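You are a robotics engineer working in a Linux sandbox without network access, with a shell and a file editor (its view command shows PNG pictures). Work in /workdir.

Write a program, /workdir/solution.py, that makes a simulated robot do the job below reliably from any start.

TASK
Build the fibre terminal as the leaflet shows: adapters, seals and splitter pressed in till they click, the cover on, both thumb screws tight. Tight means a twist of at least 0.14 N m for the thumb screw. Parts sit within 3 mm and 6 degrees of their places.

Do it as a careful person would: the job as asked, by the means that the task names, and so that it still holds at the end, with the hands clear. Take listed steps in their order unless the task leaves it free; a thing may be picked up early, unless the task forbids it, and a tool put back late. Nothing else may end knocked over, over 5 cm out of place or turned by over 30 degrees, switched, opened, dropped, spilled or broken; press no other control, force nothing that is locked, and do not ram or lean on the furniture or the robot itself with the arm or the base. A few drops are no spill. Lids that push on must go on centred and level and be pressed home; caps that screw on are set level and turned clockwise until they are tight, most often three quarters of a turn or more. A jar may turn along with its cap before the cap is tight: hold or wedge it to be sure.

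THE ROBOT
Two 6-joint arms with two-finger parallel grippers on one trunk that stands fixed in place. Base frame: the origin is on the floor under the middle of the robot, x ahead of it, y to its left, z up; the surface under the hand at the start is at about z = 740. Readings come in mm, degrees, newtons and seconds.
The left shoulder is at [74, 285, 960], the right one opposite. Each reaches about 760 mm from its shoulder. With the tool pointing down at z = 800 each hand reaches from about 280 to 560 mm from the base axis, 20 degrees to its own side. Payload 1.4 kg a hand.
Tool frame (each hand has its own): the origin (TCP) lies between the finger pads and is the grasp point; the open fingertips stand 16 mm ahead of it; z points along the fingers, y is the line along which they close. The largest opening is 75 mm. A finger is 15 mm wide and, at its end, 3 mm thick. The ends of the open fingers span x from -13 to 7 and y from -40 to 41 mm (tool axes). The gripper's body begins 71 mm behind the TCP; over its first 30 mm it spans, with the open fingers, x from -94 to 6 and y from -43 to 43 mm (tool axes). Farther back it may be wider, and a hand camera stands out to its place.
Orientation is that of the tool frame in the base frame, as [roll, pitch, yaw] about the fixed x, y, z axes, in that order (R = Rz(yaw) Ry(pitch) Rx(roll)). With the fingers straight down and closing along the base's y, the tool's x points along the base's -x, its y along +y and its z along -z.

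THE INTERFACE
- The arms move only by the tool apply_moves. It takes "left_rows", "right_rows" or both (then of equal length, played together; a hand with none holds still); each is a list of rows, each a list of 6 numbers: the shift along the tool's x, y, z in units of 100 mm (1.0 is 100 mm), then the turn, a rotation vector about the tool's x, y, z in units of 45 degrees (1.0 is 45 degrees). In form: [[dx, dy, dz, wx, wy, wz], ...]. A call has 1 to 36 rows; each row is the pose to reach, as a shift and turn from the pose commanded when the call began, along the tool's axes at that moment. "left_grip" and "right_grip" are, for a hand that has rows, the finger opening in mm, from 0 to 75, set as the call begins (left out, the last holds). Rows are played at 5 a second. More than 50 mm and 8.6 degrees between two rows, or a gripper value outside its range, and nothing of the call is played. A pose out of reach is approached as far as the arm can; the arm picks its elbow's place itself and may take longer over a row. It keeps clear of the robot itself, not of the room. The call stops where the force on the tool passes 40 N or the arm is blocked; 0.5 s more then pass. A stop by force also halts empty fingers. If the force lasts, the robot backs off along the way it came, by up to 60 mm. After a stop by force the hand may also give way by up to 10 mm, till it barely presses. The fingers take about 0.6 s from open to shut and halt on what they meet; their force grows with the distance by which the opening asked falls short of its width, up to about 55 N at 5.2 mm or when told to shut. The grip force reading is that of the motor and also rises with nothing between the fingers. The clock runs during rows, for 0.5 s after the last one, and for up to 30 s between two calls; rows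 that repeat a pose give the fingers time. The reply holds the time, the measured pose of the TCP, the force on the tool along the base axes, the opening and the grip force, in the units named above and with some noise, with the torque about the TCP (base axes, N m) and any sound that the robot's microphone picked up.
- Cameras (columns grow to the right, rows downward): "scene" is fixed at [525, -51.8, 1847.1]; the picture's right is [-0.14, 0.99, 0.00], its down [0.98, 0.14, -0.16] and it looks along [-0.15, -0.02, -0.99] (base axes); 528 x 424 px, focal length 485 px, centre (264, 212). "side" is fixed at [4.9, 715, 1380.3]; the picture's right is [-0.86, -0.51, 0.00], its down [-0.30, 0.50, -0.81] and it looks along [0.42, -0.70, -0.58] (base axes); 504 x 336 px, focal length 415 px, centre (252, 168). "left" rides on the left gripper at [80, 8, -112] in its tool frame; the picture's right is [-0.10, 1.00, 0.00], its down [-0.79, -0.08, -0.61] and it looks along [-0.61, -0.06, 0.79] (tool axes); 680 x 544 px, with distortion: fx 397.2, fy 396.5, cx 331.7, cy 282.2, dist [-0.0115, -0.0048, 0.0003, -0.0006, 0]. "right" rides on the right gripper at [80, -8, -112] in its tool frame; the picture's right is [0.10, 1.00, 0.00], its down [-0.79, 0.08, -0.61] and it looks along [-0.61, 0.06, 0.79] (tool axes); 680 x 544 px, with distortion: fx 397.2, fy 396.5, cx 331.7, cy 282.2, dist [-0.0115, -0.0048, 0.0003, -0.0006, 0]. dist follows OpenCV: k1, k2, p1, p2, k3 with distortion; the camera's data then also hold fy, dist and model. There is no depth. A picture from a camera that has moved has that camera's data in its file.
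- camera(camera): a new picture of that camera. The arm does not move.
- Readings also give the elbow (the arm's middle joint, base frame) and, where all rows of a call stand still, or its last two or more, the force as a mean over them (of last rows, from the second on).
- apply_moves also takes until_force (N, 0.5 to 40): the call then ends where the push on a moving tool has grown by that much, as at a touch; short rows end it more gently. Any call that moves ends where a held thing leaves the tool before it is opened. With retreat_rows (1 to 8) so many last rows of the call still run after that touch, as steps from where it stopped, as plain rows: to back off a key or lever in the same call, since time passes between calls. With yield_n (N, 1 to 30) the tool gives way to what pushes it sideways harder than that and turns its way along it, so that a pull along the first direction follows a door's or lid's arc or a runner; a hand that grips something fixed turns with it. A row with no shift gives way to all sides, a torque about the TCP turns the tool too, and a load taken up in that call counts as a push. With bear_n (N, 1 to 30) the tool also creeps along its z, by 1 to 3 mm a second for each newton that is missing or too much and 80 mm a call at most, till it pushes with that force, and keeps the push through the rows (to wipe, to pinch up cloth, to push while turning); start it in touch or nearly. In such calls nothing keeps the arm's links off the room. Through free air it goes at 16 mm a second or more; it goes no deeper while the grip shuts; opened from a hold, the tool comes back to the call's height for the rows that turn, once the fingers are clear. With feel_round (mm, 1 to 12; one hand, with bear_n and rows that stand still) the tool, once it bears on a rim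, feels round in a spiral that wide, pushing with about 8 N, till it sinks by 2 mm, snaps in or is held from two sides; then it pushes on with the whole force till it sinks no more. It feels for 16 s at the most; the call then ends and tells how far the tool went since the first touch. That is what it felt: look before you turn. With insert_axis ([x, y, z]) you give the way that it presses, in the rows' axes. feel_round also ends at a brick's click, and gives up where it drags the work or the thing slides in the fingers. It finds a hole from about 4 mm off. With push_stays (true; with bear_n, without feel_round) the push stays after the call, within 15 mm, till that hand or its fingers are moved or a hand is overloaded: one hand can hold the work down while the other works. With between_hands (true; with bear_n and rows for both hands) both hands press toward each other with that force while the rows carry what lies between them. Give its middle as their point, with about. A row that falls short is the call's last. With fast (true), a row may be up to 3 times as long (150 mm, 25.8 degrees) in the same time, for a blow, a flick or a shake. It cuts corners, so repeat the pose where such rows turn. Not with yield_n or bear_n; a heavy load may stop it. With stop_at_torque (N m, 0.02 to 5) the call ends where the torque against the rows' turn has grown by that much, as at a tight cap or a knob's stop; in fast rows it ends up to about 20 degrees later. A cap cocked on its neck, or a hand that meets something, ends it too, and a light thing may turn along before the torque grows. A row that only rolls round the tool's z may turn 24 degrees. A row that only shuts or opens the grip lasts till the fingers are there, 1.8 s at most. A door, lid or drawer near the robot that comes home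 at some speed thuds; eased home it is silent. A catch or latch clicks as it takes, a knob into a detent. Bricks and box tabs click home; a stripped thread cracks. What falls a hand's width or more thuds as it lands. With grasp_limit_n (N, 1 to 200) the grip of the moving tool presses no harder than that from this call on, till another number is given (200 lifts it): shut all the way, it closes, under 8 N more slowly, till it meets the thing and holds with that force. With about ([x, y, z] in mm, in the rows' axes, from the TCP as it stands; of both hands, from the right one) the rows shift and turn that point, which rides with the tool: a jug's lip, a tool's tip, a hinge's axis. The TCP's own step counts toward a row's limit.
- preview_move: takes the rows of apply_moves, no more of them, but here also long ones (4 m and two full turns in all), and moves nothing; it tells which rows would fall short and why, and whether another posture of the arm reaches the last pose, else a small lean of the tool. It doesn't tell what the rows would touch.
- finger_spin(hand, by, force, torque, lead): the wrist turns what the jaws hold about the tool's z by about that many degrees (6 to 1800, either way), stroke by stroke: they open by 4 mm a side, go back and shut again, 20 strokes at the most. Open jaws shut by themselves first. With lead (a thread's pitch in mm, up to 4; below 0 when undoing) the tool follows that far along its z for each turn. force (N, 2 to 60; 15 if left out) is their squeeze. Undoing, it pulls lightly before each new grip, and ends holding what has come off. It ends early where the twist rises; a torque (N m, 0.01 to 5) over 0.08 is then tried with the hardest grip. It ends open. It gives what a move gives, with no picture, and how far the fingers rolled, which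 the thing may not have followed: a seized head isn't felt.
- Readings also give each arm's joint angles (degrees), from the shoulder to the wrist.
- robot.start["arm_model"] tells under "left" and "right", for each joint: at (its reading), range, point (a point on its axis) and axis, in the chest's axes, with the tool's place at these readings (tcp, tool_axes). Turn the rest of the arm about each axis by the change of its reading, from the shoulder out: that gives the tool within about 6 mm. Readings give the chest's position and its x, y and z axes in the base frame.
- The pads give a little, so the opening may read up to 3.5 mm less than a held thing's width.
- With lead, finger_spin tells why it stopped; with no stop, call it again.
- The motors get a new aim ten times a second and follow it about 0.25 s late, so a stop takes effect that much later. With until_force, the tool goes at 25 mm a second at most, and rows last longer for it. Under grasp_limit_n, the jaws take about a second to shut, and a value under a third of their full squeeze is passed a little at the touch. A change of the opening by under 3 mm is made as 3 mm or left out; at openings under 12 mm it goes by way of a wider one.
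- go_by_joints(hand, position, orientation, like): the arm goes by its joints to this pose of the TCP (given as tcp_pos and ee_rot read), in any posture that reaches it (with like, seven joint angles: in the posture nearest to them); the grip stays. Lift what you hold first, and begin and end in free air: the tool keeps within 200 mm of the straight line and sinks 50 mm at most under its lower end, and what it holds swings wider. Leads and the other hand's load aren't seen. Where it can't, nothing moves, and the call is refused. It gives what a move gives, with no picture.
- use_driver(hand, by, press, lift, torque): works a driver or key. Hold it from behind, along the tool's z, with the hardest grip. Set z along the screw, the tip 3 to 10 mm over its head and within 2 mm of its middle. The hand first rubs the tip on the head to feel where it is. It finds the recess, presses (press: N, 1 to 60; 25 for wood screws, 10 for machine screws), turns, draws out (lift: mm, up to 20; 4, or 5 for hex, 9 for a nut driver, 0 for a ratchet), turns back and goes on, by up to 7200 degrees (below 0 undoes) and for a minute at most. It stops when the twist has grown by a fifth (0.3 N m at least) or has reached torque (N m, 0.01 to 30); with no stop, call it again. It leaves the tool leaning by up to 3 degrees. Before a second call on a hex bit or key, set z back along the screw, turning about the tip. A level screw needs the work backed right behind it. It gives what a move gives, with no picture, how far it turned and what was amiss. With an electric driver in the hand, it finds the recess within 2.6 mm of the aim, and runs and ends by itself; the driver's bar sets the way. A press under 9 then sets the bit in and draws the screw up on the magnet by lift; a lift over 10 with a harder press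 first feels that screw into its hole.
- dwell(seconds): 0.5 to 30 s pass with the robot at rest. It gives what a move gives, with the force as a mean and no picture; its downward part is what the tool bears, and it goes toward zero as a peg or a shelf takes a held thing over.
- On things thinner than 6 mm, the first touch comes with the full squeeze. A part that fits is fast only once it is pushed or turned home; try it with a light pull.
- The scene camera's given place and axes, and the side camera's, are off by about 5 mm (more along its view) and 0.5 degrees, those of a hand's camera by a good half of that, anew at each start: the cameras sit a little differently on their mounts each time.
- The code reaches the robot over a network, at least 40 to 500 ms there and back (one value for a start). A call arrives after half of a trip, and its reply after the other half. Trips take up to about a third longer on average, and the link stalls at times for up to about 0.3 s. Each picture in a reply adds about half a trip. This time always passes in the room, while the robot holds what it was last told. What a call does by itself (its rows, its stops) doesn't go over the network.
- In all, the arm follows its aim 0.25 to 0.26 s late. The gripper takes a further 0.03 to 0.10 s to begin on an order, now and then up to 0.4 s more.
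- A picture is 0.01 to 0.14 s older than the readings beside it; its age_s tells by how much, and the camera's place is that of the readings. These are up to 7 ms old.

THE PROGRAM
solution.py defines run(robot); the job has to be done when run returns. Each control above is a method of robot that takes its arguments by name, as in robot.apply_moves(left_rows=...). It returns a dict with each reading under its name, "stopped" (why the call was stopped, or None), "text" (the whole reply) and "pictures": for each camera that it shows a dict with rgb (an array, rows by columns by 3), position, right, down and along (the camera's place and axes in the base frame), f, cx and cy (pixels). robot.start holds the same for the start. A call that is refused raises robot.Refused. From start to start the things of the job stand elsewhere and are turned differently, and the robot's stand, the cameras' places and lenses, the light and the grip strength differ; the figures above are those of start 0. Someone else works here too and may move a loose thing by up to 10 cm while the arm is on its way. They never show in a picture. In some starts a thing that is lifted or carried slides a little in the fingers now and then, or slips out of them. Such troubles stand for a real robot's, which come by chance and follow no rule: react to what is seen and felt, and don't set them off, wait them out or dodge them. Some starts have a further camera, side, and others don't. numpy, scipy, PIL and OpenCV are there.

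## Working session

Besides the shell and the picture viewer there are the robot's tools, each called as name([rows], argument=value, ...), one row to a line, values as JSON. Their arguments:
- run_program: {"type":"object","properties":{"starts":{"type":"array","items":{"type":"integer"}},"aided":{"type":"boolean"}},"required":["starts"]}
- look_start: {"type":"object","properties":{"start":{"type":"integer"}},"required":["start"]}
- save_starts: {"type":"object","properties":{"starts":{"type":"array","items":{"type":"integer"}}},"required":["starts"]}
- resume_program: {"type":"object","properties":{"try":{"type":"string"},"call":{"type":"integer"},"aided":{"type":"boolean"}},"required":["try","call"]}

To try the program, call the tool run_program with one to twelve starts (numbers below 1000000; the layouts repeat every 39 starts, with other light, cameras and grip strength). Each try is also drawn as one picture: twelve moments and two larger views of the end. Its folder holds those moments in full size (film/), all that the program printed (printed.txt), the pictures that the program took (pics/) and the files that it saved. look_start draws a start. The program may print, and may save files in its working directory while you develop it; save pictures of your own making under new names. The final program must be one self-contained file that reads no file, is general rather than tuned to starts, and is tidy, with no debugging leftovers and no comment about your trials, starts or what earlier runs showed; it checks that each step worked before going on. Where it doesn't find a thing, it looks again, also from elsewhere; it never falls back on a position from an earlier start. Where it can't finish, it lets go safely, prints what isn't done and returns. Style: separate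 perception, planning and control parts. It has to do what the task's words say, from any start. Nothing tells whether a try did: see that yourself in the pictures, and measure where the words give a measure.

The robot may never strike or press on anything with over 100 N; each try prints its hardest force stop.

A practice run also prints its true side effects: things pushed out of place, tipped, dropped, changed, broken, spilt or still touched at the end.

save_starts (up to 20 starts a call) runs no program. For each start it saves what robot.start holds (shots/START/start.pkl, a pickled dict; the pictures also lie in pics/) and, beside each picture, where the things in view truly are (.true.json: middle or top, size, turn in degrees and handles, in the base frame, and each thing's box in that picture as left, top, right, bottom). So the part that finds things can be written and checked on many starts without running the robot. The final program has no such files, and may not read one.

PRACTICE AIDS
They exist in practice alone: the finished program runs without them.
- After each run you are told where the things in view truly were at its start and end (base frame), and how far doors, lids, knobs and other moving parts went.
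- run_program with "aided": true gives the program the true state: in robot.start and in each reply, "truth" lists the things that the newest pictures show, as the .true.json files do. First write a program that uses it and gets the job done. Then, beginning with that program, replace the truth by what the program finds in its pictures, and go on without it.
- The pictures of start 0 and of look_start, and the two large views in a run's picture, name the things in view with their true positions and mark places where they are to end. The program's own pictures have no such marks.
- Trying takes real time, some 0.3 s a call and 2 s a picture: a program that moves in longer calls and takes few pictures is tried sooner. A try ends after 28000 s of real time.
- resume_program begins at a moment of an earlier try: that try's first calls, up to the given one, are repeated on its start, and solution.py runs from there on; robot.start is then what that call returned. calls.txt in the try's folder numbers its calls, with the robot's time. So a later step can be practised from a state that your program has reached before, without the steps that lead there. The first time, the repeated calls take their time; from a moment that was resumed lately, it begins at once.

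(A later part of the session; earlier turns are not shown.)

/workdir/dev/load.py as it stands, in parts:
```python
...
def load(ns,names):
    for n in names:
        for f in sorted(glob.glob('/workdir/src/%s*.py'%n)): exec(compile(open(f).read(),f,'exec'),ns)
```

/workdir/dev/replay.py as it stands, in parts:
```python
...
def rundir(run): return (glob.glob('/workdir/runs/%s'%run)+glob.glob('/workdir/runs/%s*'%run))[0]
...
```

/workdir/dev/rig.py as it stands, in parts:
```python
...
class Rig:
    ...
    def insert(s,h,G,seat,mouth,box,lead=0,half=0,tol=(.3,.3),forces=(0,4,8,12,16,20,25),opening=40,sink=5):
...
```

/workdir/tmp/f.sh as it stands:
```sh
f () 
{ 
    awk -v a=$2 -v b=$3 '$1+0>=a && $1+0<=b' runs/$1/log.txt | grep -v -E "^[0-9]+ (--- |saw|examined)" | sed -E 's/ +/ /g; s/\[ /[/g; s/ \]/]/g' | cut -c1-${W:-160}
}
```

View /workdir/tmp/a.png

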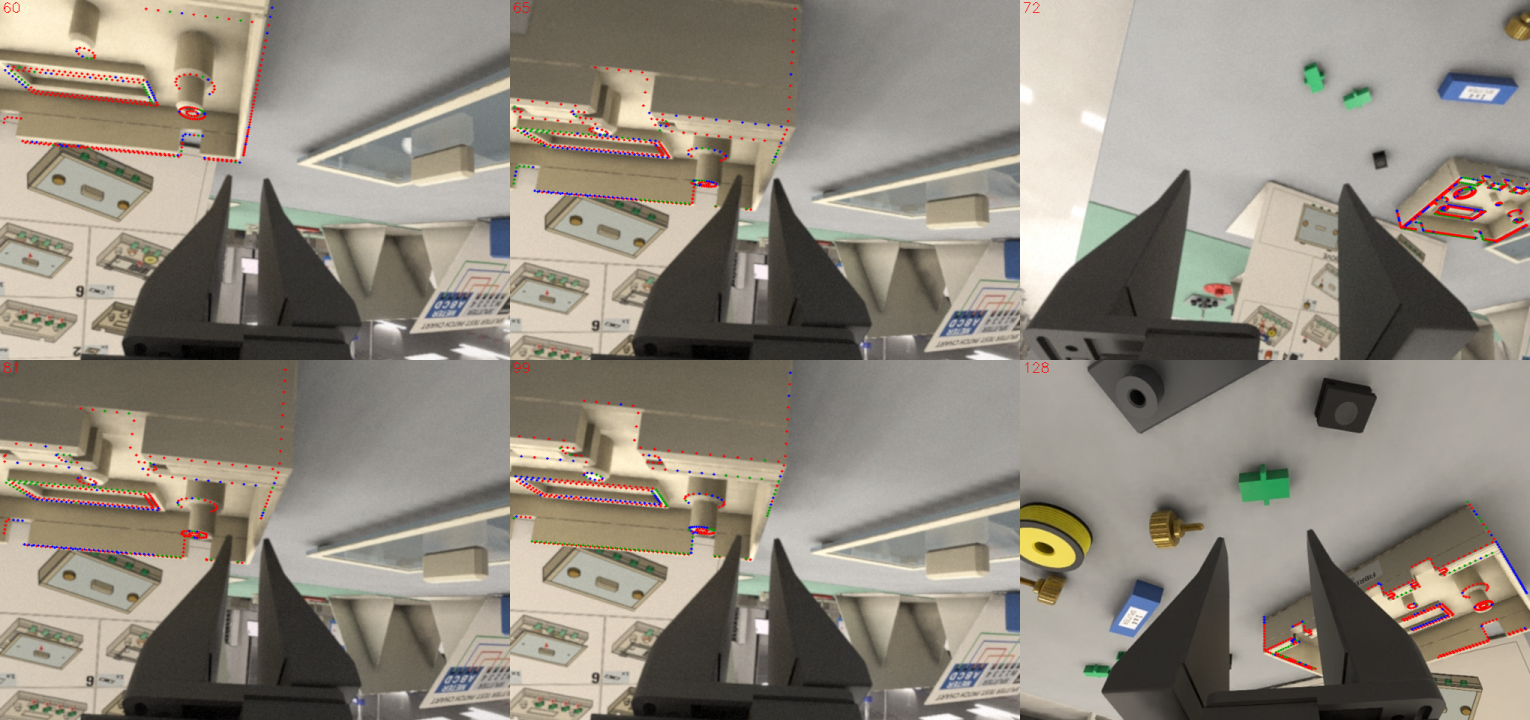

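```bash
cd /workdir; . tmp/f.sh; W=200 f 034_start3 590 690; cat tmp/b2.py; cat tmp/b1.py; cat dev/ck.py
```

```text
591 press force=4 off=[1.35 -0.49 -2.91] read=[4.6 -1.1 2.3] heard=None
592 pressed offset=[0.27 0.11 -2.71] clicked=False entered=True
595 case v595 quality=0.92 n=332 doubt=4.3 off=[0.06 0.93 0.16 0.11 -0.01 0.07]
595 in seat screw q=0.96 n=72 off=[-1.68 -0.93 -5.59 0.59 1.42 -0.01] top=-5.3
595 HOP screw right cost=3.12 at=[289.83 -11.88 751.87] rolls=[90 90] tilt=0.0 askew=False goal=None to=[380. 60.]
599 case v599 quality=0.97 n=95 doubt=2.08 off=[1.92 -4.86 -3.82 0.58 -0.07 0.13]
606 gripped screw width=20.7 due=21.5 off=[0.28 0.31 -0.02 0.31 0.27 -0.1]
608 held screw v608 q=0.77 off=[-0.31 -0.1 -0.13 -0. 0.55 0.02] seen=[-0.4 -0.08 0. 0. 0.78 0.08]
608 case v608 quality=0.96 n=94 doubt=0.93 off=[0.26 -1.95 -3.77 0.62 -0.11 0.21]
610 held screw v610 q=0.88 off=[-0.31 -0.1 -0.13 -0. 0.55 0.02] seen=[-0.46 -0.18 -0.09 -0. 1.01 -0.15]
610 case v610 quality=0.98 n=80 doubt=1.2 off=[-0.75 0.71 1.41 0.13 0.18 0.01]
612 down screw off=[-0.21 -0.89 1.12 -0.21 -0.14 0.17]
615 case v615 quality=0.97 n=82 doubt=0.65 off=[0.22 -0.28 0.61 0.4 -0.18 -0.1]
615 HOP screw right cost=0.0 at=[379.63 59.35 750.89] rolls=[90 0] tilt=40.0 askew=False goal=0 to=[344.82 -159.6]
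617 case v617 quality=0.83 n=155 doubt=1.1 off=[-0.03 1.16 1.36 -0.06 0.01 -0.05]
620 case v620 quality=0.69 n=100 doubt=0.76 off=[-4.58 -2.29 0.55 -0.35 -0.08 0.08]
625 gripped screw width=20.3 due=21.5 off=[0.54 0.19 1.1 0.02 0.03 0.1]
627 held screw v627 q=0.97 off=[1.6 -0.06 0.83 0. 0.37 0.] seen=[1.81 -0.08 0.92 0.01 0.94 0.01]
627 case v627 quality=0.84 n=157 doubt=0.81 off=[0.95 1.19 -0.29 0.08 -0.18 0.09]
629 held screw v629 q=0.95 off=[1.6 -0.06 0.83 0. 0.37 0.] seen=[1.68 -0.01 1.2 -0.02 0.97 -0.02]
629 case v629 quality=0.94 n=317 doubt=4.39 off=[-1.12 0.16 0.51 0.02 0.12 -0.01]
633 held screw v633 q=0.95 off=[1.6 -0.06 0.83 0. 0.37 0.] seen=[1.8 -0.06 0.73 -0.01 0.72 -0.02]
633 case v633 quality=0.93 n=285 doubt=1.04 off=[-0.04 -0.46 0.56 -0.05 0.03 0.02]
640 tap nudge=[0. 0.] before=[-1.14 0.23 2.03] after=[3.68 -1.01 -6.44]
642 press force=4 off=[0.94 0.23 1.94] read=[-0.5 -1.2 4.5] heard=None
643 pressed offset=[2.32 -2.16 3.07] clicked=False entered=True
646 case v646 quality=0.93 n=308 doubt=4.31 off=[-0.04 1.67 0.22 0.03 0.19 -0.76]
646 in seat screw q=0.16 n=72 off=[5.15 1.8 1.2 -0.3 0.88 0.] top=1.37
648 case v648 quality=0.89 n=310 doubt=4.37 off=[-0.18 -0.2 0.37 0.06 0.03 -0.08]
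648 in seat screw q=0.14 n=91 off=[-6.1 -2.82 -1.08 0.16 -0.65 0.01] top=-0.95
650 case v650 quality=0.92 n=164 doubt=4.32 off=[0.41 1.75 1.57 2.9 -0.59 -0.23]
650 case re-placed
650 in seat screw q=0.22 n=44 off=[1.88 2.16 5.22 -0.29 -0.39 -0.01] top=5.31
650 TROUBLE the screw does not show in its seat
655 case v655 quality=0.91 n=236 doubt=4.47 off=[0.05 0.83 -0.01 0. 0.25 0.09]
657 case v657 quality=0.9 n=366 doubt=1.47 off=[1.08 0.02 0.72 0.08 -0.05 -0.02]
659 case v659 quality=0.85 n=130 doubt=1.13 off=[-0.36 1.31 -0.11 0.46 -0.44 0.24]
663 case v663 quality=0.93 n=77 doubt=1.3 off=[-5.41 -6.61 3.35 1.09 1.02 0.82]
665 case v665 quality=0.89 n=341 doubt=1.11 off=[0.14 -1.3 0.71 -0.09 -0.01 -0.21]
667 case v667 quality=0.82 n=112 doubt=1.32 off=[-2.72 0.75 2.27 0.34 0.04 0.32]
667 TROUBLE there is no way to bring the screw to its seat
672 case v672 quality=0.78 n=103 doubt=4.38 off=[-0.22 0.95 1.36 0.49 -0.32 0.28]
672 TROUBLE there is no way to bring the screw to its seat
677 case v677 quality=0.88 n=172 doubt=4.38 off=[-0.23 0.77 1.59 0.72 -0.65 0.43]
677 TROUBLE there is no way to bring the screw to its seat
682 case v682 quality=0.84 n=113 doubt=4.43 off=[0.72 -1.06 -0.02 0.27 -0.24 0.26]
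682 TROUBLE there is no way to bring the screw to its seat
687 case v687 quality=0.9 n=170 doubt=4.44 off=[0.43 1.08 0.52 0.83 -0.94 0.45]
687 TROUBLE there is no way to bring the screw to its seat
import sys; sys.path.insert(0,'/workdir/dev')
from replay import *
ims=[]
for a in sys.argv[1:]:
    run,n=a.split(':');d=pickle.load(open(rundir(run)+'/views/%s.pkl'%n,'rb'));p=d['picture'];p['rgb']=cv2.imdecode(p['png'],1)
    v=HandView(p,Calibration(),d['hand'],d['joints'],d['mount'],d['width']);v.pose=d['pose']
    it=[(KN[d['load'][0]].shape,inverse(d['mount'])@d['load'][1])] if d['load'] else []
    im=overlay(vars(offline),v,it,1,None,0.9)[:480];cv2.putText(im,a,(3,16),0,0.6,(0,0,255));ims.append(im)
while len(ims)%2: ims.append(ims[0]*0)
cv2.imwrite('/workdir/tmp/a.png',np.vstack([np.hstack(ims[k:k+2]) for k in range(0,len(ims),2)]))
import sys; sys.path.insert(0,'/workdir/dev')
from replay import *
ALL=list(itertools.chain(*STEPS))
def filled_at(run):
    """call -> tuple of filled seats, from the checkpoints"""
    out={}
    class U(pickle.Unpickler):
        def persistent_load(self,name):
            if name.startswith('seat'): return ALL[int(name[4:])]
            if name in ('robot','viewpoints'): return None
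            return getattr(offline,name,None) or type(name,(),{})
    for f in glob.glob(rundir(run)+'/ckpt/*.pkl'):
        job,_,n=U(open(f,'rb')).load();out[n]=tuple(job.world.filled)
    return out
def views_of(run):
    F=filled_at(run)
    for n in views(run):
        d=pickle.load(open(rundir(run)+'/views/%d.pkl'%n,'rb'))
        ks=[k for k in F if k<n]
        if not ks or (d['load'] and d['load'][0]=='case'): continue
        p=d['picture'];p['rgb']=cv2.imdecode(p['png'],1);v=HandView(p,Calibration(),d['hand'],d['joints'],d['mount'],d['width']);v.pose=d['pose'];v.d=d
        if d['load']:
            for h in KN[d['load'][0]].opaque: v.hide_on_tool(carry(d['load'][1],h))
        yield n,v,F[max(ks)]
if __name__=='__main__':
  rng=np.random.default_rng(0)
  for run in sys.argv[2:]:
    for n,v,fl in views_of(run):
        d=v.d
        if not d['load'] or d['load'][0] not in sys.argv[1].split(','): continue
        P=d['pose']@inverse(d['mount'])@d['load'][1];rel=inverse(d['case'])@P
        if np.abs(rel[:2,3]).max()>100: continue
        shape,place=built_shape(fl);g=inverse(v.pose)@d['case']@place
        t0=time.process_time()
        cov=spread((9,9,2,.6,.6,4))
        f=search(v,shape,[g@turn(2,y) for y in (-2.5,0,2.5)],cov,30,None,3,True);t1=time.process_time()-t0
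        f=refine(v,shape,f.pose,f.pose,spread((6,6,6,2,2,2)),(1.5,1.5))
        res=[]
        for k in range(4):
            g2=f.pose@from_twist(rng.normal(size=6)*[3.5,3.5,1,.3,.3,1.5])
            f2=search(v,shape,[g2@turn(2,y) for y in (-2.5,0,2.5)],cov,30,None,3,True)
            res.append('%.1f/%.2f'%(gap(f.pose,f2.pose)[0],f2.quality))
        ts=d['truth'];cs=[t for t in ts if t['name']=='terminal case'];k=KN[d['load'][0]];c=[t for t in ts if KIND.get(t['name']) is k];err=''
        if cs and c:
            MID={'screw':15,'seal':8.22,'adapter':4.65,'spool':9,'capsule':9,'splitter':7.75,'deck':6,'cover':17.5}
            t=min(c,key=lambda t:np.linalg.norm(t['centre']-P[:3,3]));true=carry(inverse(planar(*cs[0]['centre'][:2],TABLE,cs[0]['yaw'])),np.array(t['centre']))
            err=np.round(true-carry(place@inverse(f.pose)@inverse(v.pose)@P,(0,0,MID[k.name])),1)
        print(run[4:],n,k.name,'h%.0f'%rel[2,3],'q %.2f n %d'%(f.quality,f.count),np.round(to_twist(inverse(g)@f.pose),1),'err',err,' '.join(res),'%.2fs'%t1,flush=True)
import sys; sys.path.insert(0,'/workdir/dev')
from replay import *
ALL=list(itertools.chain(*STEPS))
def ckpt(run,n):
    class U(pickle.Unpickler):
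        def persistent_load(self,name):
            if name.startswith('seat'): return ALL[int(name[4:])]
            if name in ('robot','viewpoints'): return None
            return getattr(offline,name,None) or type(name,(),{})
    return U(open(rundir(run)+'/ckpt/%d.pkl'%n,'rb')).load()[0]
def show(job):
    w=job.world;print('case',w.case.spot[:2,3],round(heading(w.case.spot[:3,0])),'lost',w.case_lost)
    for t in w.loose: print(' ',t.kind.name,t.rest.roll,t.middle.round(),round(heading(t.spot[:3,0])),'d%.1f'%t.doubt)
def truth_at(run,n):
    d=pickle.load(open(rundir(run)+'/views/%d.pkl'%n,'rb'))
    for t in d['truth']:
        if t['name'] in KIND: print('  T',KIND[t['name']].name,t['centre'],t['yaw'],t['tilt'])
```

```bash
cd /workdir; python tmp/b2.py 034_start3:633 034_start3:646 034_start3:648 034_start3:650; python - <<'E'
import sys; sys.path.insert(0,'/workdir/dev')
from ck import *
for n in (633,646,650,665):
    print(n); 
    d=pickle.load(open(rundir('034_start3')+'/views/%d.pkl'%n,'rb'))
    for t in d['truth']:
        if 'screw' in t['name'] or 'case' in t['name'] or 'cover' in t['name']: print('  ',t['name'],t['centre'],t['yaw'],t['tilt'])
E
```

```text
633
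   terminal case [377.0, -103.0, 758.0] 60.0 0
   terminal cover [376.0, -103.0, 787.0] 61.0 0
   thumb screw [342.0, -162.0, 803.0] -179.0 1
   thumb screw [410.0, -44.0, 788.0] -30.0 0
   screw holder [330.0, 60.0, 749.0] -90.0 0
646
   terminal case [377.0, -103.0, 758.0] 60.0 0
   terminal cover [375.0, -103.0, 787.0] 60.0 0
   thumb screw [345.0, -172.0, 789.0] -168.0 62
   thumb screw [410.0, -44.0, 788.0] -30.0 0
   screw holder [330.0, 60.0, 749.0] -90.0 0
650
   terminal case [377.0, -103.0, 758.0] 60.0 0
   terminal cover [375.0, -103.0, 787.0] 60.0 0
   thumb screw [345.0, -172.0, 789.0] -168.0 62
   thumb screw [410.0, -44.0, 788.0] -30.0 0
   screw holder [330.0, 60.0, 749.0] -90.0 0
665
   terminal case [377.0, -103.0, 758.0] 60.0 0
   terminal cover [375.0, -103.0, 787.0] 60.0 0
   thumb screw [345.0, -172.0, 789.0] -168.0 62
   thumb screw [410.0, -44.0, 788.0] -30.0 0
   screw holder [330.0, 60.0, 749.0] -90.0 0
```

View /workdir/tmp/a.png

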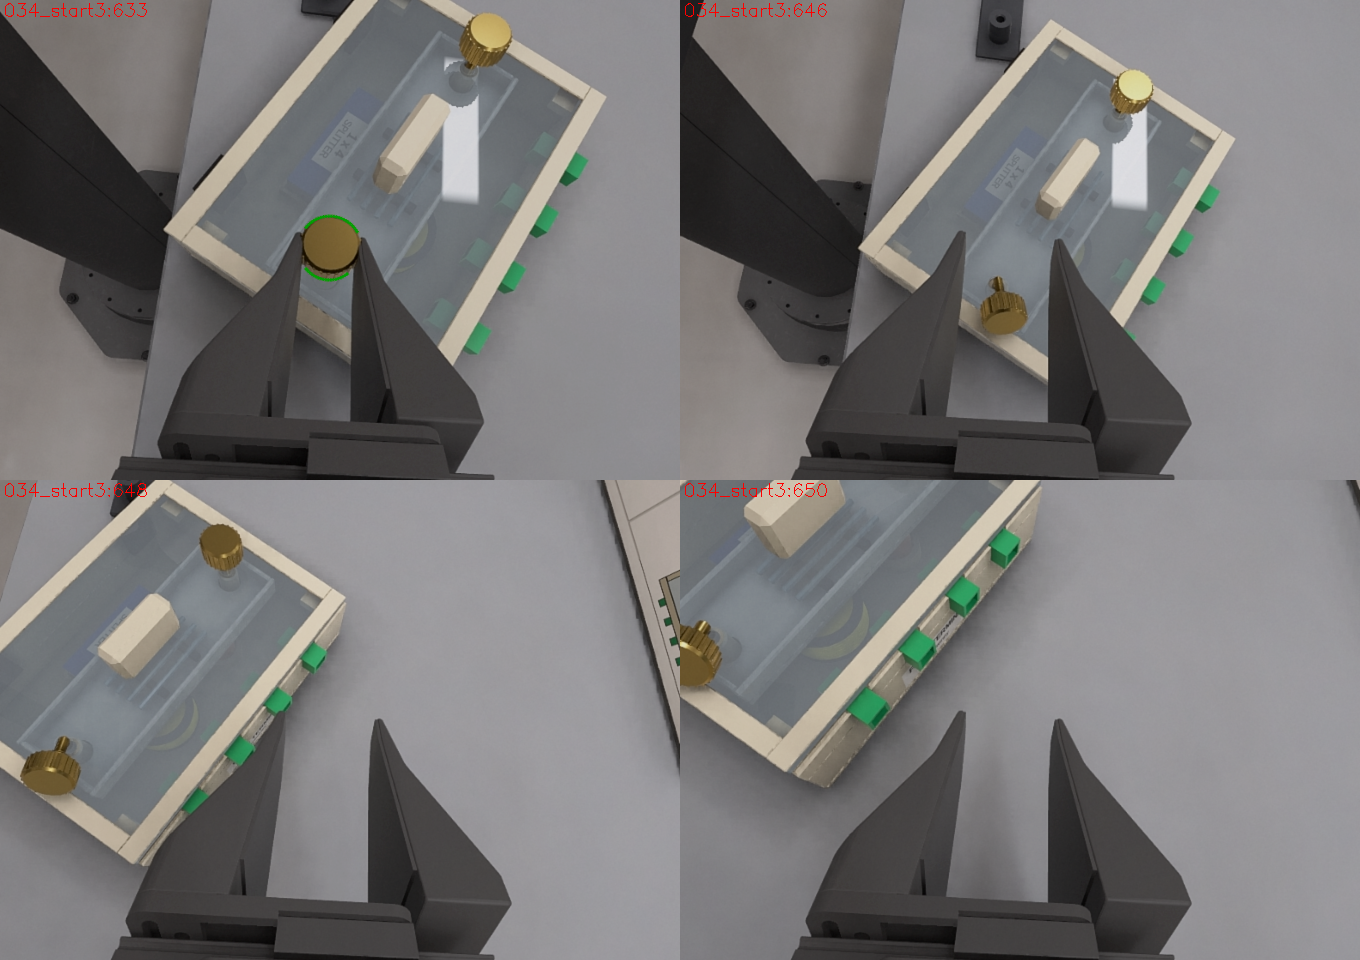

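```bash
cd /workdir; cat src/h_arm.py src/k_grasps.py; for r in 033_start9 033_start12 034_start18 034_start25 034_start3 034_start5 034_start6; do echo $r; awk '/HOP screw/{p=1} /SCREW/{p=0} p' runs/$r/log.txt | grep -E "tap|pressed|in seat|deeper" | sed -E 's/ +/ /g'; done
```

```text
# =============================================================================
# Control: one arm
# =============================================================================

TRAIL = np.array([0.16, 0.38, 0.25, 0.16, 0.2, 0.18]) + BACKLASH  # degrees by which a moving joint stops short


class Trouble(Exception):
    """A step did not go as planned."""


class Arm:
    """Moves one arm between true poses, and keeps track of what it was last told."""

    def __init__(self, robot, hand, calibration):
        self.robot, self.hand, self.calibration = robot, hand, calibration
        self.read, self.slack, self.droop, self.clicks = None, np.zeros(6), np.zeros(6), 0
        self.note(robot.start)
        self.command = self.read

    def note(self, reply):
        axes = Rotation.from_euler("xyz", reply[f"{self.hand}_ee_rot"], degrees=True).as_matrix()
        read = backward(self.hand, frame(axes, reply[f"{self.hand}_tcp_pos"]))
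        if self.read is not None:
            self.slack = np.clip(self.slack + read - self.read, -BACKLASH, BACKLASH)
        self.read, self.width = read, reply[f"{self.hand}_grip_width"]
        self.clicks += any(sound in str(reply.get("heard")) for sound in ("snap", "click"))
        self.reply = {key: value for key, value in reply.items() if key not in ("pictures", "truth", "text")}  # DEV

    @property
    def joints(self):
        return self.read - self.slack

    @property
    def pose(self):
        return self.calibration.tool(self.hand, self.joints)

    def joints_for(self, pose):
        return self.calibration.joints(self.hand, pose)

    def play(self, path, grip=None, **options):
        """Command these joint vectors one after the other."""
        for first in range(0, len(path), 36):
            part, start = path[first:first + 36], inverse(forward(self.hand, self.command))
            rows = [to_twist(start @ forward(self.hand, joints)) / [100, 100, 100, 45, 45, 45] for joints in part]
            order = {f"{self.hand}_rows": np.array(rows).tolist(), **options}
            if grip is not None:
                order[f"{self.hand}_grip"] = float(np.clip(grip, 0, 75))
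            reply = self.robot.apply_moves(**order)
            self.note(reply)
            if reply["stopped"] or any("out of reach" in key for key in reply):
                self.command = self.read
                raise Trouble(f"the {self.hand} arm stopped short: {reply['stopped'] or 'out of reach'}")
            self.command = part[-1]

    def steps(self, waypoints, stride=40.0, swing=8.0):
        """Joint vectors through these waypoints that keep to the size of a row."""
        path = [self.command]
        for goal in waypoints:
            start = path[-1]
            for count in itertools.count(1):
                leg = np.linspace(start, goal, count + 1)
                poses = [forward(self.hand, joints) for joints in leg]
                if all(np.all(np.less(gap(a, b), (stride, swing))) for a, b in zip(poses, poses[1:])):
                    break
            path.extend(leg[1:])
        return path[1:]

    def jump(self, joints):
        """Go by the joints to a posture. This also makes the robot's command known exactly."""
        pose = forward(self.hand, joints)
        self.note(self.robot.go_by_joints(
            hand=self.hand, position=pose[:3, 3].tolist(), like=np.insert(joints, 2, 0).tolist(),
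            orientation=Rotation.from_matrix(pose[:3, :3]).as_euler("xyz", degrees=True).tolist()))
        self.command = joints

    def follow(self, goals, grip=None, free=True):
        """Lead the joints through these angles, allowing for their friction; a joint that is to stay is left alone."""
        commands, command, expected = [], self.command, self.joints
        for goal in goals:
            moves = np.abs(goal - expected) > 0.04
            command = np.where(moves, goal + self.droop + TRAIL * np.sign(goal - expected), command)
            expected = np.where(moves, goal, expected)
            commands.append(command)
        moved = command != self.command
        self.play(self.steps(commands) + [command], grip)
        if free:
            self.droop += 0.4 * moved * np.clip(expected - self.joints, -0.5, 0.5)

    def line(self, pose, stride=30.0, grip=None, free=True):
        """Go straight to a true pose."""
        start = self.pose
        distance, angle = gap(start, pose)
        count = int(max(distance / stride, angle / 7)) + 1
        self.follow([self.joints_for(blend(start, pose, (k + 1) / count)) for k in range(count)], grip, free)

    def settle(self, pose, stride=10.0, tolerance=1.0):
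        """Go straight to a true pose, and make up for what the joints fall short by."""
        self.line(pose, stride)
        for _ in range(3):
            if gap(self.pose, pose)[0] > tolerance:
                self.follow([self.joints_for(pose)])

    def aim(self, point, target, tolerance):
        """Set the wrist so that a dip of the shoulder alone brings a point of the tool onto the target's origin.

        The tolerance holds along the target's x and y. Returns the miss that is left.
        """
        for attempt in itertools.count():
            slopes = target[:3, :3].T @ jacobian(self.hand, self.joints, point)[:3]
            offset = carry(inverse(target) @ self.pose, point)
            if offset[2] < 2 and attempt < 12:
                self.dip(point, offset[2] - 4.5)
                continue
            landing = np.eye(3)[:2] - np.outer(slopes[:2, 1] / slopes[2, 1], Z)
            miss, levers = landing @ offset, landing @ slopes[:, 3:5]
            if np.all(np.abs(miss) < tolerance) or attempt >= 12:
                return miss
            change = np.linalg.solve(levers, -miss)
            for joint in np.argsort(np.abs(change)):
                scaled = levers[:, 1 - joint] / tolerance
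                alone = -scaled @ (miss / tolerance) / (scaled @ scaled)
                if np.all(np.abs(miss + alone * levers[:, 1 - joint]) < 0.7 * np.array(tolerance)):
                    change[joint], change[1 - joint] = 0, alone
                    break
            self.follow([self.joints + np.r_[0, 0, 0, change, 0]])

    def dip(self, point, depth):
        """Lower a point of the tool by the shoulder alone: unlike a move of several joints, that keeps to its arc."""
        change = np.eye(6)[1] * -depth / jacobian(self.hand, self.joints, point)[2, 1]
        self.follow([self.joints + share * change for share in (0.33, 0.67, 1)], free=False)

    def press(self, poses, point, force):
        """Aim at these true poses in turn, and beyond them by as much as makes a point of the tool push down."""
        goals = []
        for joints in map(self.joints_for, poses):
            torque = -force * np.degrees(jacobian(self.hand, joints, point)[2]) / 1000
            goals.append(joints + self.droop + np.degrees(torque / JOINT_STIFFNESS))
        self.play(self.steps(goals, stride=6) + goals[-1:])

    def grip(self, opening, **options):
        self.play([self.command] * 5, opening, **options)
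# =============================================================================
# Planning: the ways to take hold of each kind of thing
# =============================================================================

FINGERTIP, TIP_HALF_WIDTH, FINGER_ROOM = 16.0, 5.6, 12.0


@dataclass(frozen=True)
class Pinch:
    """A hold on a thing at rest: the fingers close along y turned by `yaw`, their axis runs through `point`,
    and their lowest corner is `tips` high. An exact hold is fit for seating the thing."""
    roll: int
    yaw: float
    width: float
    point: tuple
    tips: float = 1.5
    exact: bool = False

    def tool(self, yaw, tilt, steepest=None):
        lean = np.radians(abs(tilt) if steepest is None else steepest)
        depth = (self.point[2] - self.tips - TIP_HALF_WIDTH * np.sin(lean)) / np.cos(lean)
        return pointing_down(self.point, self.yaw + yaw, tilt) @ shift(z=depth - FINGERTIP)


@dataclass(frozen=True, eq=False)
class Grasp:
    """The tool's pose over the spots where a thing is taken and given up, and the thing's pose in the tool frame."""
    start: Rest
    end: Rest
    take: np.ndarray
    give: np.ndarray
    held: np.ndarray
    width: float
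    cost: float
    exact: bool = False
    askew: bool = False

    @property
    def opening(self):
        return min(self.width + FINGER_ROOM * (2 if self.askew else 1), 75.0)


PINCHES = {
    CASE: [Pinch(0, 90, 3, (-93.5, 0, 28), 14), Pinch(0, 90, 3, (93.5, 0, 28), 14), Pinch(0, 0, 3, (0, 68.5, 28), 14)],
    COVER: [Pinch(0, 0, 14, (0, 0, 28), 18, True), Pinch(0, 90, 44, (0, 0, 28), 18)],
    DECK: [Pinch(0, 0, 52, (0, 0, 8), 2, True)],
    ADAPTER: [Pinch(0, 0, 27.4, (0, 0, 7), 1.5, True), Pinch(0, 90, 21.6, (0, 0, 6))],
    SPOOL: [Pinch(0, 0, 43, (0, 0, 14), 3, True), Pinch(0, 0, 43, (0, 0, 16), 9)],
    CAPSULE: [Pinch(0, 0, 20, (0, 0, 14), 9.5, True), Pinch(90, 90, 20, (0, 0, 10), 3), Pinch(180, 90, 20, (0, 0, 9))],
    SPLITTER: [Pinch(0, 0, 22, (0, 0, 12.5), 8, True), Pinch(0, 90, 70, (0, 0, 11), 6),
               Pinch(90, 90, 70, (0, 0, 11), 3), Pinch(180, 90, 70, (0, 0, 7.75))],
    SEAL: [Pinch(0, 0, 13.3, (0, 0, 10), 4, True), Pinch(90, 90, 21.8, (0, 0, 6.65)), Pinch(90, 0, 16.5, (0, 0, 6.65))],
    SCREW: [Pinch(90, 90, 21.5, (0, 0, 10.7), 4), Pinch(90, 90, 21.5, (0, -5.5, 10.7), 6),
            Pinch(90, 0, 30, (0, 9.2, 10.7), 4), Pinch(180, 90, 21.5, (0, 0, 6.5))],
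}
TILTS = (0, 12, -12, 24, -24, 35, -35, 45, 52)
# Tilts at taking and at giving up. A thing set down nearly on its next side drops onto it; one that is seated can't.
FLIPS = ((40, -32), (45, -27), (35, -37), (-32, 40), (-27, 45), (-37, 35))
FULL_FLIPS = ((45, -45), (40, -50), (35, -55), (-37, 53), (-32, 58))
SIDE_ON_COST = 9.0  # a camera that sees a screw from the side can't tell well whether it is over its hole


def carrying_grasps(kind, rest, pinch, yaw):
    for tilt in TILTS:
        tool, exact = pinch.tool(yaw, tilt), pinch.exact and abs(tilt) < 30
        cost = (tilt / (18 if exact else 30)) ** 2 + (0 if pinch is PINCHES[kind][0] else 1 if pinch.width < 60 else 2)
        held = inverse(tool) @ kind.lying(rest)
        yield Grasp(rest, rest, tool, tool, held, pinch.width, cost, exact)
        if tilt == 45 and pinch.width < 45 and rest.twins <= 2 and kind is not CASE:
            for skew in (-25, 25):
                yield Grasp(rest, rest, pinch.tool(yaw + skew, tilt), tool, held, pinch.width, cost + 5, askew=True)


def flipping_grasps(kind, rest, pinch, yaw):
    """Grasps that roll the thing about the fingers' closing axis by a quarter turn toward upright."""
    end = next(other for other in kind.rests if other.roll == rest.roll - 90)
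    for first, second in FLIPS if end.stable else FULL_FLIPS:
        take, give = pinch.tool(yaw, first), pinch.tool(yaw, second, abs(first))
        pose = give @ inverse(take) @ kind.lying(rest)
        if abs(angle_between(pose[:3, 2], Z) - end.roll) < 30:
            give = turn(2, 180 if pose[1, 2] > 0.5 else 0) @ raised(give, -carry(pose, kind.points)[:, 2].min())
            held = inverse(take) @ kind.lying(rest) if end.stable else inverse(give)
            cost = 0.02 * abs(abs(first) - 40) + SIDE_ON_COST * (first < 0 and not end.stable)
            yield Grasp(rest, end, take, give, held, pinch.width, cost, exact=not end.stable)


def grasps_of(kind):
    for pinch in PINCHES[kind]:
        rest = next(rest for rest in kind.rests if rest.roll == pinch.roll)
        for yaw in (0, 180) if rest.twins == 1 or rest.roll else (0,):
            yield from carrying_grasps(kind, rest, pinch, yaw)
            if rest.roll and pinch.yaw == 90 and not any(pinch.point[:2]):
                yield from flipping_grasps(kind, rest, pinch, yaw)


GRASPS = {kind: list(grasps_of(kind)) for kind in PINCHES}
033_start9
704 tap nudge=[0. 0.] miss=[0.12 0.23] before=[-2.91 0.21 6.19] after=[ 2.59 0.03 -2.69]
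720 tap nudge=[0. 1.21] miss=[-0.49 -0.09] before=[-3.38 1.12 5.89] after=[ 1.85 0.94 -5.46]
723 pressed offset=[0.03 0.29 1.23] clicked=False entered=True
726 in seat screw q=0.92 n=72 off=[-0.01 -0.54 -3.35 1.35 -0.36 -0. ] top=-3.09
764 tap nudge=[0. 0.] miss=[-0.13 0.14] before=[-2.82 0.76 3.4 ] after=[ 1.91 -1.25 -5.77]
767 pressed offset=[-0.32 0.86 -0.78] clicked=False entered=True
770 in seat screw q=0.94 n=72 off=[ 0.23 -0.44 -3.78 1.76 -1.12 -0. ] top=-3.38
033_start12
676 tap nudge=[0. 0.] miss=[-0.03 0.11] before=[2.35 0.82 5.53] after=[-0.87 -0.23 -6.46]
679 pressed offset=[ 0.69 0.54 -0.83] clicked=False entered=True
682 in seat screw q=0.95 n=72 off=[ 0.59 0.1 -4.28 -1.48 1.75 0. ] top=-3.86
727 tap nudge=[0. 0.] miss=[-0.2 0.11] before=[-2.18 0.38 4.63] after=[ 1.75 0.05 -5.25]
730 pressed offset=[ 0.91 0.49 -0.76] clicked=False entered=True
733 in seat screw q=0.94 n=72 off=[-0.37 -0.12 -2.52 -0.92 -0.18 -0. ] top=-2.34
034_start18
542 tap nudge=[0. 0.] before=[1.86 0.4 5.02] after=[-2.59 -1.19 -5.57]
545 pressed offset=[-1.48 0.4 -1.67] clicked=False entered=True
548 in seat screw q=0.96 n=72 off=[ 0.78 -0.33 -1.85 -0.67 -1.4 0. ] top=-1.56
592 tap nudge=[0. 0.] before=[-3.13 -0.2 7.05] after=[ 2.04 -0.31 -3.11]
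593 deeper after=[ 1.87 -0.64 -3.04]
598 tap nudge=[0. 1.21] before=[-2.94 1.18 6.96] after=[ 2.72 1.1 -3.1 ]
599 deeper after=[ 2.8 0.76 -3.32]
610 tap nudge=[ 0. -1.21] before=[-2. -1.49 4.68] after=[ 2.59 -1.03 -5.79]
613 pressed offset=[ 1.11 0.08 -1.39] clicked=False entered=True
616 in seat screw q=0.95 n=72 off=[-1.47 0.03 -4.24 -1.21 1.55 0. ] top=-3.87
034_start25
149 tap nudge=[2.2 0. ] before=[1.91 1.95 3.46] after=[ 1.79 -0.93 -3.47]
157 pressed offset=[ 0.22 -0.37 0.75] clicked=True entered=True
160 in seat adapter q=0.84 n=160 off=[ 0.02 -0.15 0.79 0.89 -0.57 0.31] top=1.07
187 tap nudge=[2.2 0. ] before=[2.22 1.93 3.58] after=[ 1.98 -0.87 -3.75]
195 pressed offset=[-1.27 -0.72 -0.12] clicked=True entered=True
198 in seat adapter q=0.85 n=160 off=[ 0. -0.07 0.51 0.96 -0.68 0.5 ] top=0.82
221 tap nudge=[2.2 0. ] before=[2.21 1.58 2.83] after=[ 2.27 1.42 -0.06]
232 tap nudge=[2.2 0.46] before=[2.19 2.5 3.85] after=[2.33 1.21 0.03]
240 tap nudge=[ 2.2 -0.46] before=[1.58 3.78 8. ] after=[ 2.15 -1.04 -4.22]
248 pressed offset=[ 0.9 0.04 -0.35] clicked=True entered=True
251 in seat adapter q=0.83 n=152 off=[-0.05 -0.19 0.16 0.09 -0.62 -0.09] top=0.28
295 tap nudge=[2.2 0. ] before=[2.75 1.41 2.92] after=[2.94 1.17 0.04]
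305 tap nudge=[2.2 0.46] before=[2.91 1.63 2.62] after=[ 2.37 -0.36 -3.54]
313 pressed offset=[ 0.32 -0.65 0.13] clicked=True entered=True
316 in seat adapter q=0.85 n=160 off=[-0.01 -0.03 0.41 0.99 -0.4 0.32] top=0.69
355 tap nudge=[2.2 0. ] before=[ 1.99 -2.55 7.03] after=[ 2.12 -0.48 -2.99]
363 pressed offset=[-1.05 -0.08 0.59] clicked=True entered=True
366 in seat seal q=0.91 n=121 off=[-0.16 -0.38 0.28 -1.41 -1.95 -0.25] top=0.81
420 tap nudge=[2.2 0. ] before=[3.05 2.65 6.74] after=[ 2.6 -0.3 -3.37]
429 pressed offset=[0.18 0.22 0.69] clicked=True entered=True
432 in seat seal q=0.93 n=121 off=[ 0.29 0.24 -0.24 1.48 1.93 -0.42] top=0.3
459 tap nudge=[0. 0.] before=[0.69 2.28 4.56] after=[ 0.31 -0.41 -2.91]
460 deeper after=[ 0.38 -1.08 -2.62]
468 tap nudge=[0. 1.21] before=[0.15 3.09 4.49] after=[-0.43 -0.17 -3.54]
469 deeper after=[-0.41 -0.09 -3.54]
476 tap nudge=[ 0. -1.21] before=[0.77 1.71 6.41] after=[ 0.1 -2.33 -2.74]
477 deeper after=[ 0.41 -0.61 -3.47]
483 tap nudge=[1.1 0.61] before=[1.72 3.33 5.17] after=[ 0.71 -0.83 -6.63]
487 pressed offset=[ 1.11 -0.1 -1.15] clicked=False entered=True
490 in seat capsule q=0.72 n=106 off=[ 2.05 0.08 -2.38 0.32 -0.65 0.01] top=-2.25
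553 tap nudge=[0. 0.] before=[ 1.64 -1.08 3.46] after=[ 0.17 0.41 -4.66]
557 pressed offset=[ 0.5 -0.05 0.24] clicked=False entered=True
560 in seat spool q=0.97 n=139 off=[-0.48 0.31 -0.11 -0.03 -0.01 -0. ] top=-0.1
587 tap nudge=[2.2 0. ] before=[2.72 1.8 3.69] after=[ 1.33 -0.5 -3.73]
595 pressed offset=[-0.24 1.19 -0.94] clicked=True entered=True
598 in seat splitter q=0.91 n=153 off=[-0.48 0.05 0.39 0.26 0.38 0. ] top=0.68
650 tap nudge=[0. 0.] before=[-0.02 0.92 2.54] after=[ 0.09 -0.53 -6.3 ]
654 pressed offset=[ 0.56 0.12 -0.22] clicked=False entered=True
658 in seat deck q=0.83 n=232 off=[ 0.6 -0.4 -0.06 -0.05 0.22 0.06] top=0.28
701 tap nudge=[0. 2.5] before=[0.07 3.21 2.76] after=[ 0.41 1.97 -2.64]
702 deeper after=[ 0.23 1.33 -3.12]
717 tap nudge=[0.99 2.5 ] before=[1.85 4.23 4.79] after=[-0.57 0.67 -3.05]
718 deeper after=[-0.57 0.51 -3.22]
728 tap nudge=[-0.99 2.5 ] before=[-0.28 4.35 4.56] after=[-1.8 1.31 -0.68]
735 tap nudge=[0.5 4. ] before=[1.07 6.17 4.61] after=[ 0.14 2.1 -5.31]
748 pressed offset=[-0.38 0.9 -0.29] clicked=False entered=True
752 in seat cover q=0.87 n=280 off=[-0.05 0.71 -0.14 -0.25 0.2 -0.03] top=0.51
782 tap nudge=[0. 0.] before=[2.14 0.7 4.38] after=[-2.05 -0.45 -6.78]
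785 pressed offset=[-1.38 0.15 -1.94] clicked=False entered=True
788 in seat screw q=0.97 n=72 off=[ 1.28 -0.38 -3.31 -1.02 -0.73 -0. ] top=-3.08
835 tap nudge=[0. 0.] before=[-1.54 -0.13 4.08] after=[ 2.26 0.25 -3.05]
836 deeper after=[ 2.51 -0.33 -3.05]
850 tap nudge=[0. 1.21] before=[-2.18 0.59 5.37] after=[ 2.44 0.87 -3.03]
851 deeper after=[ 1.97 1.37 -3.31]
856 tap nudge=[ 0. -1.21] before=[-3.3 -1.73 7.23] after=[ 1.2 -1.19 -7.14]
859 pressed offset=[ 0.9 -0.25 -1.42] clicked=False entered=True
862 in seat screw q=0.96 n=72 off=[-0.93 0.61 -3.6 0.74 2.03 0. ] top=-3.2
034_start3
108 tap nudge=[2.2 0. ] before=[ 4.45 -1.72 4.4 ] after=[ 1.7 0.78 -3.54]
116 pressed offset=[ 1.31 -0.19 1.16] clicked=True entered=True
119 in seat adapter q=0.8 n=155 off=[-0.06 -0.02 0.72 0.15 -1.07 -0.11] top=0.92
166 tap nudge=[2.2 0. ] before=[ 2.81 -0.98 3.11] after=[0.93 0.45 0.45]
175 tap nudge=[2.2 0.46] before=[ 3.49 -0.82 5.08] after=[ 1.18 0.91 -3.86]
183 pressed offset=[ 0.04 -0.48 0.08] clicked=True entered=True
186 in seat adapter q=0.85 n=160 off=[-0.09 0.17 0.77 0.12 -0.8 0.07] top=0.93
228 tap nudge=[2.2 0. ] before=[ 3.41 -1.12 4.04] after=[ 0.98 0.39 -4.13]
236 pressed offset=[ 0.36 -0.04 -0.62] clicked=True entered=True
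239 in seat adapter q=0.86 n=160 off=[ 0.03 0.08 0.42 0.64 -1.01 -0.05] top=0.69
265 tap nudge=[2.2 0. ] before=[ 2.95 -0.94 4.39] after=[ 2.3 0.08 -3.59]
273 pressed offset=[ 0.19 -0.57 -0.1 ] clicked=True entered=True
276 in seat adapter q=0.78 n=151 off=[-0.08 -0.05 0.35 0.29 -1.43 -0.23] top=0.62
315 tap nudge=[2.2 0. ] before=[ 4.74 -0.43 4.62] after=[ 1.19 0.34 -2.77]
325 pressed offset=[-0.55 0.53 0.02] clicked=True entered=True
328 in seat seal q=0.92 n=120 off=[0.09 0.1 0.19 0.72 1.54 0.17] top=0.57
368 tap nudge=[2.2 0. ] before=[ 4.42 -1.1 4.36] after=[ 2.31 0.42 -3.92]
378 pressed offset=[ 1.44 0.42 -0.98] clicked=True entered=True
381 in seat seal q=0.92 n=120 off=[ 0.1 0.13 -0.13 0.67 2.09 0.01] top=0.35
400 tap nudge=[0. 0.] before=[ 2.09 -0.71 3.82] after=[-0.33 0.19 -5.96]
404 pressed offset=[ 0.52 0.16 -0.19] clicked=False entered=True
407 in seat capsule q=0.85 n=106 off=[ 3.45 0.8 -3.68 0.47 -4.18 0.01] top=-2.96
451 tap nudge=[0. 0.] before=[ 0.77 -1.63 2.96] after=[-0.41 0.82 -5.6 ]
455 pressed offset=[0.17 1.06 0.21] clicked=False entered=True
458 in seat spool q=0.98 n=140 off=[-0.39 0.23 -0.02 -0.05 0.1 0. ] top=0.02
483 tap nudge=[2.2 0. ] before=[ 3.75 -0.59 2.7 ] after=[-0.33 0.9 -3.8 ]
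491 pressed offset=[-0.27 0.61 -0.65] clicked=True entered=True
494 in seat splitter q=0.91 n=153 off=[-0.49 0.01 0.47 0.31 0.28 0.12] top=0.7
525 tap nudge=[0. 0.] before=[-0.48 -1.53 4.88] after=[-0.01 0.66 -7.78]
528 pressed offset=[-0.28 -0.03 -0.68] clicked=False entered=True
532 in seat deck q=0.79 n=279 off=[0.16 0.26 0.28 0.5 0.13 0.26] top=0.7
552 tap nudge=[0. 2.5] before=[-0.64 -0.32 7.27] after=[ 0.02 4.25 -6.05]
565 pressed offset=[-0.41 0.6 0.24] clicked=False entered=True
569 in seat cover q=0.9 n=278 off=[-0.27 0.65 0.25 0.19 0.14 0.33] top=0.72
589 tap nudge=[0. 0.] before=[1.67 0.14 4.54] after=[-1.17 -0. -7.17]
592 pressed offset=[ 0.27 0.11 -2.71] clicked=False entered=True
595 in seat screw q=0.96 n=72 off=[-1.68 -0.93 -5.59 0.59 1.42 -0.01] top=-5.3
640 tap nudge=[0. 0.] before=[-1.14 0.23 2.03] after=[ 3.68 -1.01 -6.44]
643 pressed offset=[ 2.32 -2.16 3.07] clicked=False entered=True
646 in seat screw q=0.16 n=72 off=[ 5.15 1.8 1.2 -0.3 0.88 0. ] top=1.37
648 in seat screw q=0.14 n=91 off=[-6.1 -2.82 -1.08 0.16 -0.65 0.01] top=-0.95
650 in seat screw q=0.22 n=44 off=[ 1.88 2.16 5.22 -0.29 -0.39 -0.01] top=5.31
034_start5
179 tap nudge=[2.2 0. ] before=[ 2.44 -0.74 2.7 ] after=[ 1.35 -0.21 -3.27]
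187 pressed offset=[ 0.78 -0.56 2.51] clicked=False entered=True
190 in seat adapter q=0.86 n=159 off=[ 0.11 0.21 3.4 -0.05 0.15 0.18] top=3.43
203 in seat adapter q=0.76 n=182 off=[-0.14 0.16 1.4 1.67 -1.19 0.37] top=1.93
235 tap nudge=[2.2 0. ] before=[ 2.51 -1.49 2.7 ] after=[ 2.38 -1.42 0.43]
242 tap nudge=[2.2 0.46] before=[ 2.89 -2.94 7.22] after=[ 1.51 0.79 -3.91]
250 pressed offset=[-0.01 -0.13 0.22] clicked=True entered=True
253 in seat adapter q=0.85 n=159 off=[ 0.09 0.07 0.43 -0.88 0.19 0.59] top=0.66
276 tap nudge=[2.2 0. ] before=[ 2.61 -2.12 4.37] after=[ 1.63 1.16 -4.47]
284 pressed offset=[-0.23 0.15 -0.4 ] clicked=True entered=True
287 in seat adapter q=0.86 n=159 off=[ 0.13 0.16 0.54 -0.18 0.48 0.23] top=0.64
330 tap nudge=[2.2 0. ] before=[1.99 1.75 2.34] after=[2.02 1.42 0.69]
342 tap nudge=[2.2 0.46] before=[1.68 3.56 6.32] after=[ 1.59 -0.95 -3.48]
350 pressed offset=[ 0.13 -0.13 -0.06] clicked=True entered=True
353 in seat adapter q=0.86 n=159 off=[-0.26 0.05 0.75 0.76 -0.58 0.03] top=1.0
384 tap nudge=[2.2 0. ] before=[ 2.13 4.16 12.15] after=[2.41 1.27 0.61]
400 tap nudge=[2.2 0.88] before=[1.84 6.26 9.96] after=[1.86 2.59 1.29]
408 tap nudge=[ 2.2 -0.88] before=[1.85 1.52 6.24] after=[ 2.4 -0.78 -3.04]
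416 pressed offset=[-1.8 0.97 0.68] clicked=True entered=True
419 in seat seal q=0.95 n=92 off=[ 0.07 0.27 0.04 1.51 1.84 -0.16] top=0.56
461 tap nudge=[2.2 0. ] before=[3.14 1.08 4.39] after=[ 1.62 -0.45 -0.26]
468 tap nudge=[2.2 0.88] before=[3.9 2.53 7.67] after=[ 1.83 0.38 -0.39]
480 tap nudge=[ 2.2 -0.88] before=[4.32 1.03 8.12] after=[ 2.66 -1.33 -1.17]
489 tap nudge=[3. 0.44] before=[3.84 2.13 5.95] after=[ 3.03 0.08 -0.93]
497 tap nudge=[ 1.4 -0.44] before=[2.86 0.6 4.91] after=[ 0.65 -1.57 -0.81]
511 tap nudge=[ 3. -0.44] before=[4.32 0.68 3.87] after=[ 3.26 -1.2 -2.46]
521 pressed offset=[-0.65 -1.96 0.43] clicked=True entered=True
524 in seat seal q=0.85 n=103 off=[ 0.65 -0.2 -0.11 -0.45 1.26 -0.83] top=0.19
551 tap nudge=[0. 0.] before=[0.39 1.15 2.84] after=[ 0.22 -0.1 -2.99]
552 deeper after=[ 0.22 -0.03 -2.99]
560 tap nudge=[0. 1.21] before=[0.75 3.04 3.33] after=[ 0.07 -0.76 -7.01]
564 pressed offset=[ 0.51 0.36 -0.79] clicked=False entered=True
567 in seat capsule q=0.79 n=106 off=[ 3.22 1.08 -4.2 1.37 -2.76 0.02] top=-3.66
607 tap nudge=[0. 0.] before=[ 1.55 -0.42 3.65] after=[-1.46 0.7 -7.74]
611 pressed offset=[-0.38 -0.14 0.43] clicked=False entered=True
614 in seat spool q=0.98 n=138 off=[ 0.17 -0.28 0.02 -0.11 0.05 -0. ] top=0.07
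645 tap nudge=[2.2 0. ] before=[ 2.33 -3.3 7.58] after=[ 1.49 0.11 -3.71]
653 pressed offset=[-0.89 -0.62 -0.37] clicked=True entered=True
656 in seat splitter q=0.9 n=169 off=[ 0.55 -0.06 0.3 -0.23 -0.27 0.02] top=0.51
682 tap nudge=[0. 0.] before=[2.26 1.51 9.02] after=[-1.16 -0.46 -4.79]
686 pressed offset=[-0.61 0.48 0.14] clicked=False entered=True
690 in seat deck q=0.91 n=204 off=[-0.07 0.62 0. -0.12 -0.03 0.01] top=0.1
741 tap nudge=[0. 2.5] before=[1.46 3.55 5.67] after=[-0.42 2.37 -5.86]
752 pressed offset=[ 0.44 0.38 -0.43] clicked=False entered=True
756 in seat cover q=0.91 n=267 off=[ 0.56 1.02 0.09 0.22 -0.01 0.08] top=0.37
776 tap nudge=[0. 0.] before=[ 2.42 -0.49 6.31] after=[-1.14 -0.88 -5.41]
779 pressed offset=[-1.88 -0.79 -0.37] clicked=False entered=True
782 in seat screw q=0.95 n=72 off=[ 1.15 -1.43 -4.01 -0.58 -1.67 -0. ] top=-3.68
821 tap nudge=[0. 0.] before=[-2.16 0.13 5.01] after=[ 2.73 -0.39 -2.76]
822 deeper after=[ 3.39 -0.88 -2.95]
830 tap nudge=[0. 1.21] before=[-1.26 1.43 3.13] after=[ 1.72 0.7 -3.82]
833 pressed offset=[ 2.19 0.47 -1.11] clicked=False entered=True
836 in seat screw q=0.92 n=72 off=[-2.07 0.37 -4.26 1.3 2. 0.01] top=-3.81
034_start6
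727 tap nudge=[0. 0.] before=[2.31 0.96 4.37] after=[-2.33 -0.87 -6.2 ]
730 pressed offset=[-1.34 0.27 -0.21] clicked=False entered=True
733 in seat screw q=0.97 n=72 off=[ 1.37 -1.34 -2.44 -1.06 -2.12 -0. ] top=-1.99
773 tap nudge=[0. 0.] before=[-3.09 0.68 4.83] after=[ 2.49 -0.16 -7.03]
776 pressed offset=[ 1.19 0.75 -0.54] clicked=False entered=True
779 in seat screw q=0.95 n=72 off=[-1.13 0.42 -2.3 0.77 2.28 -0. ] top=-1.85
```

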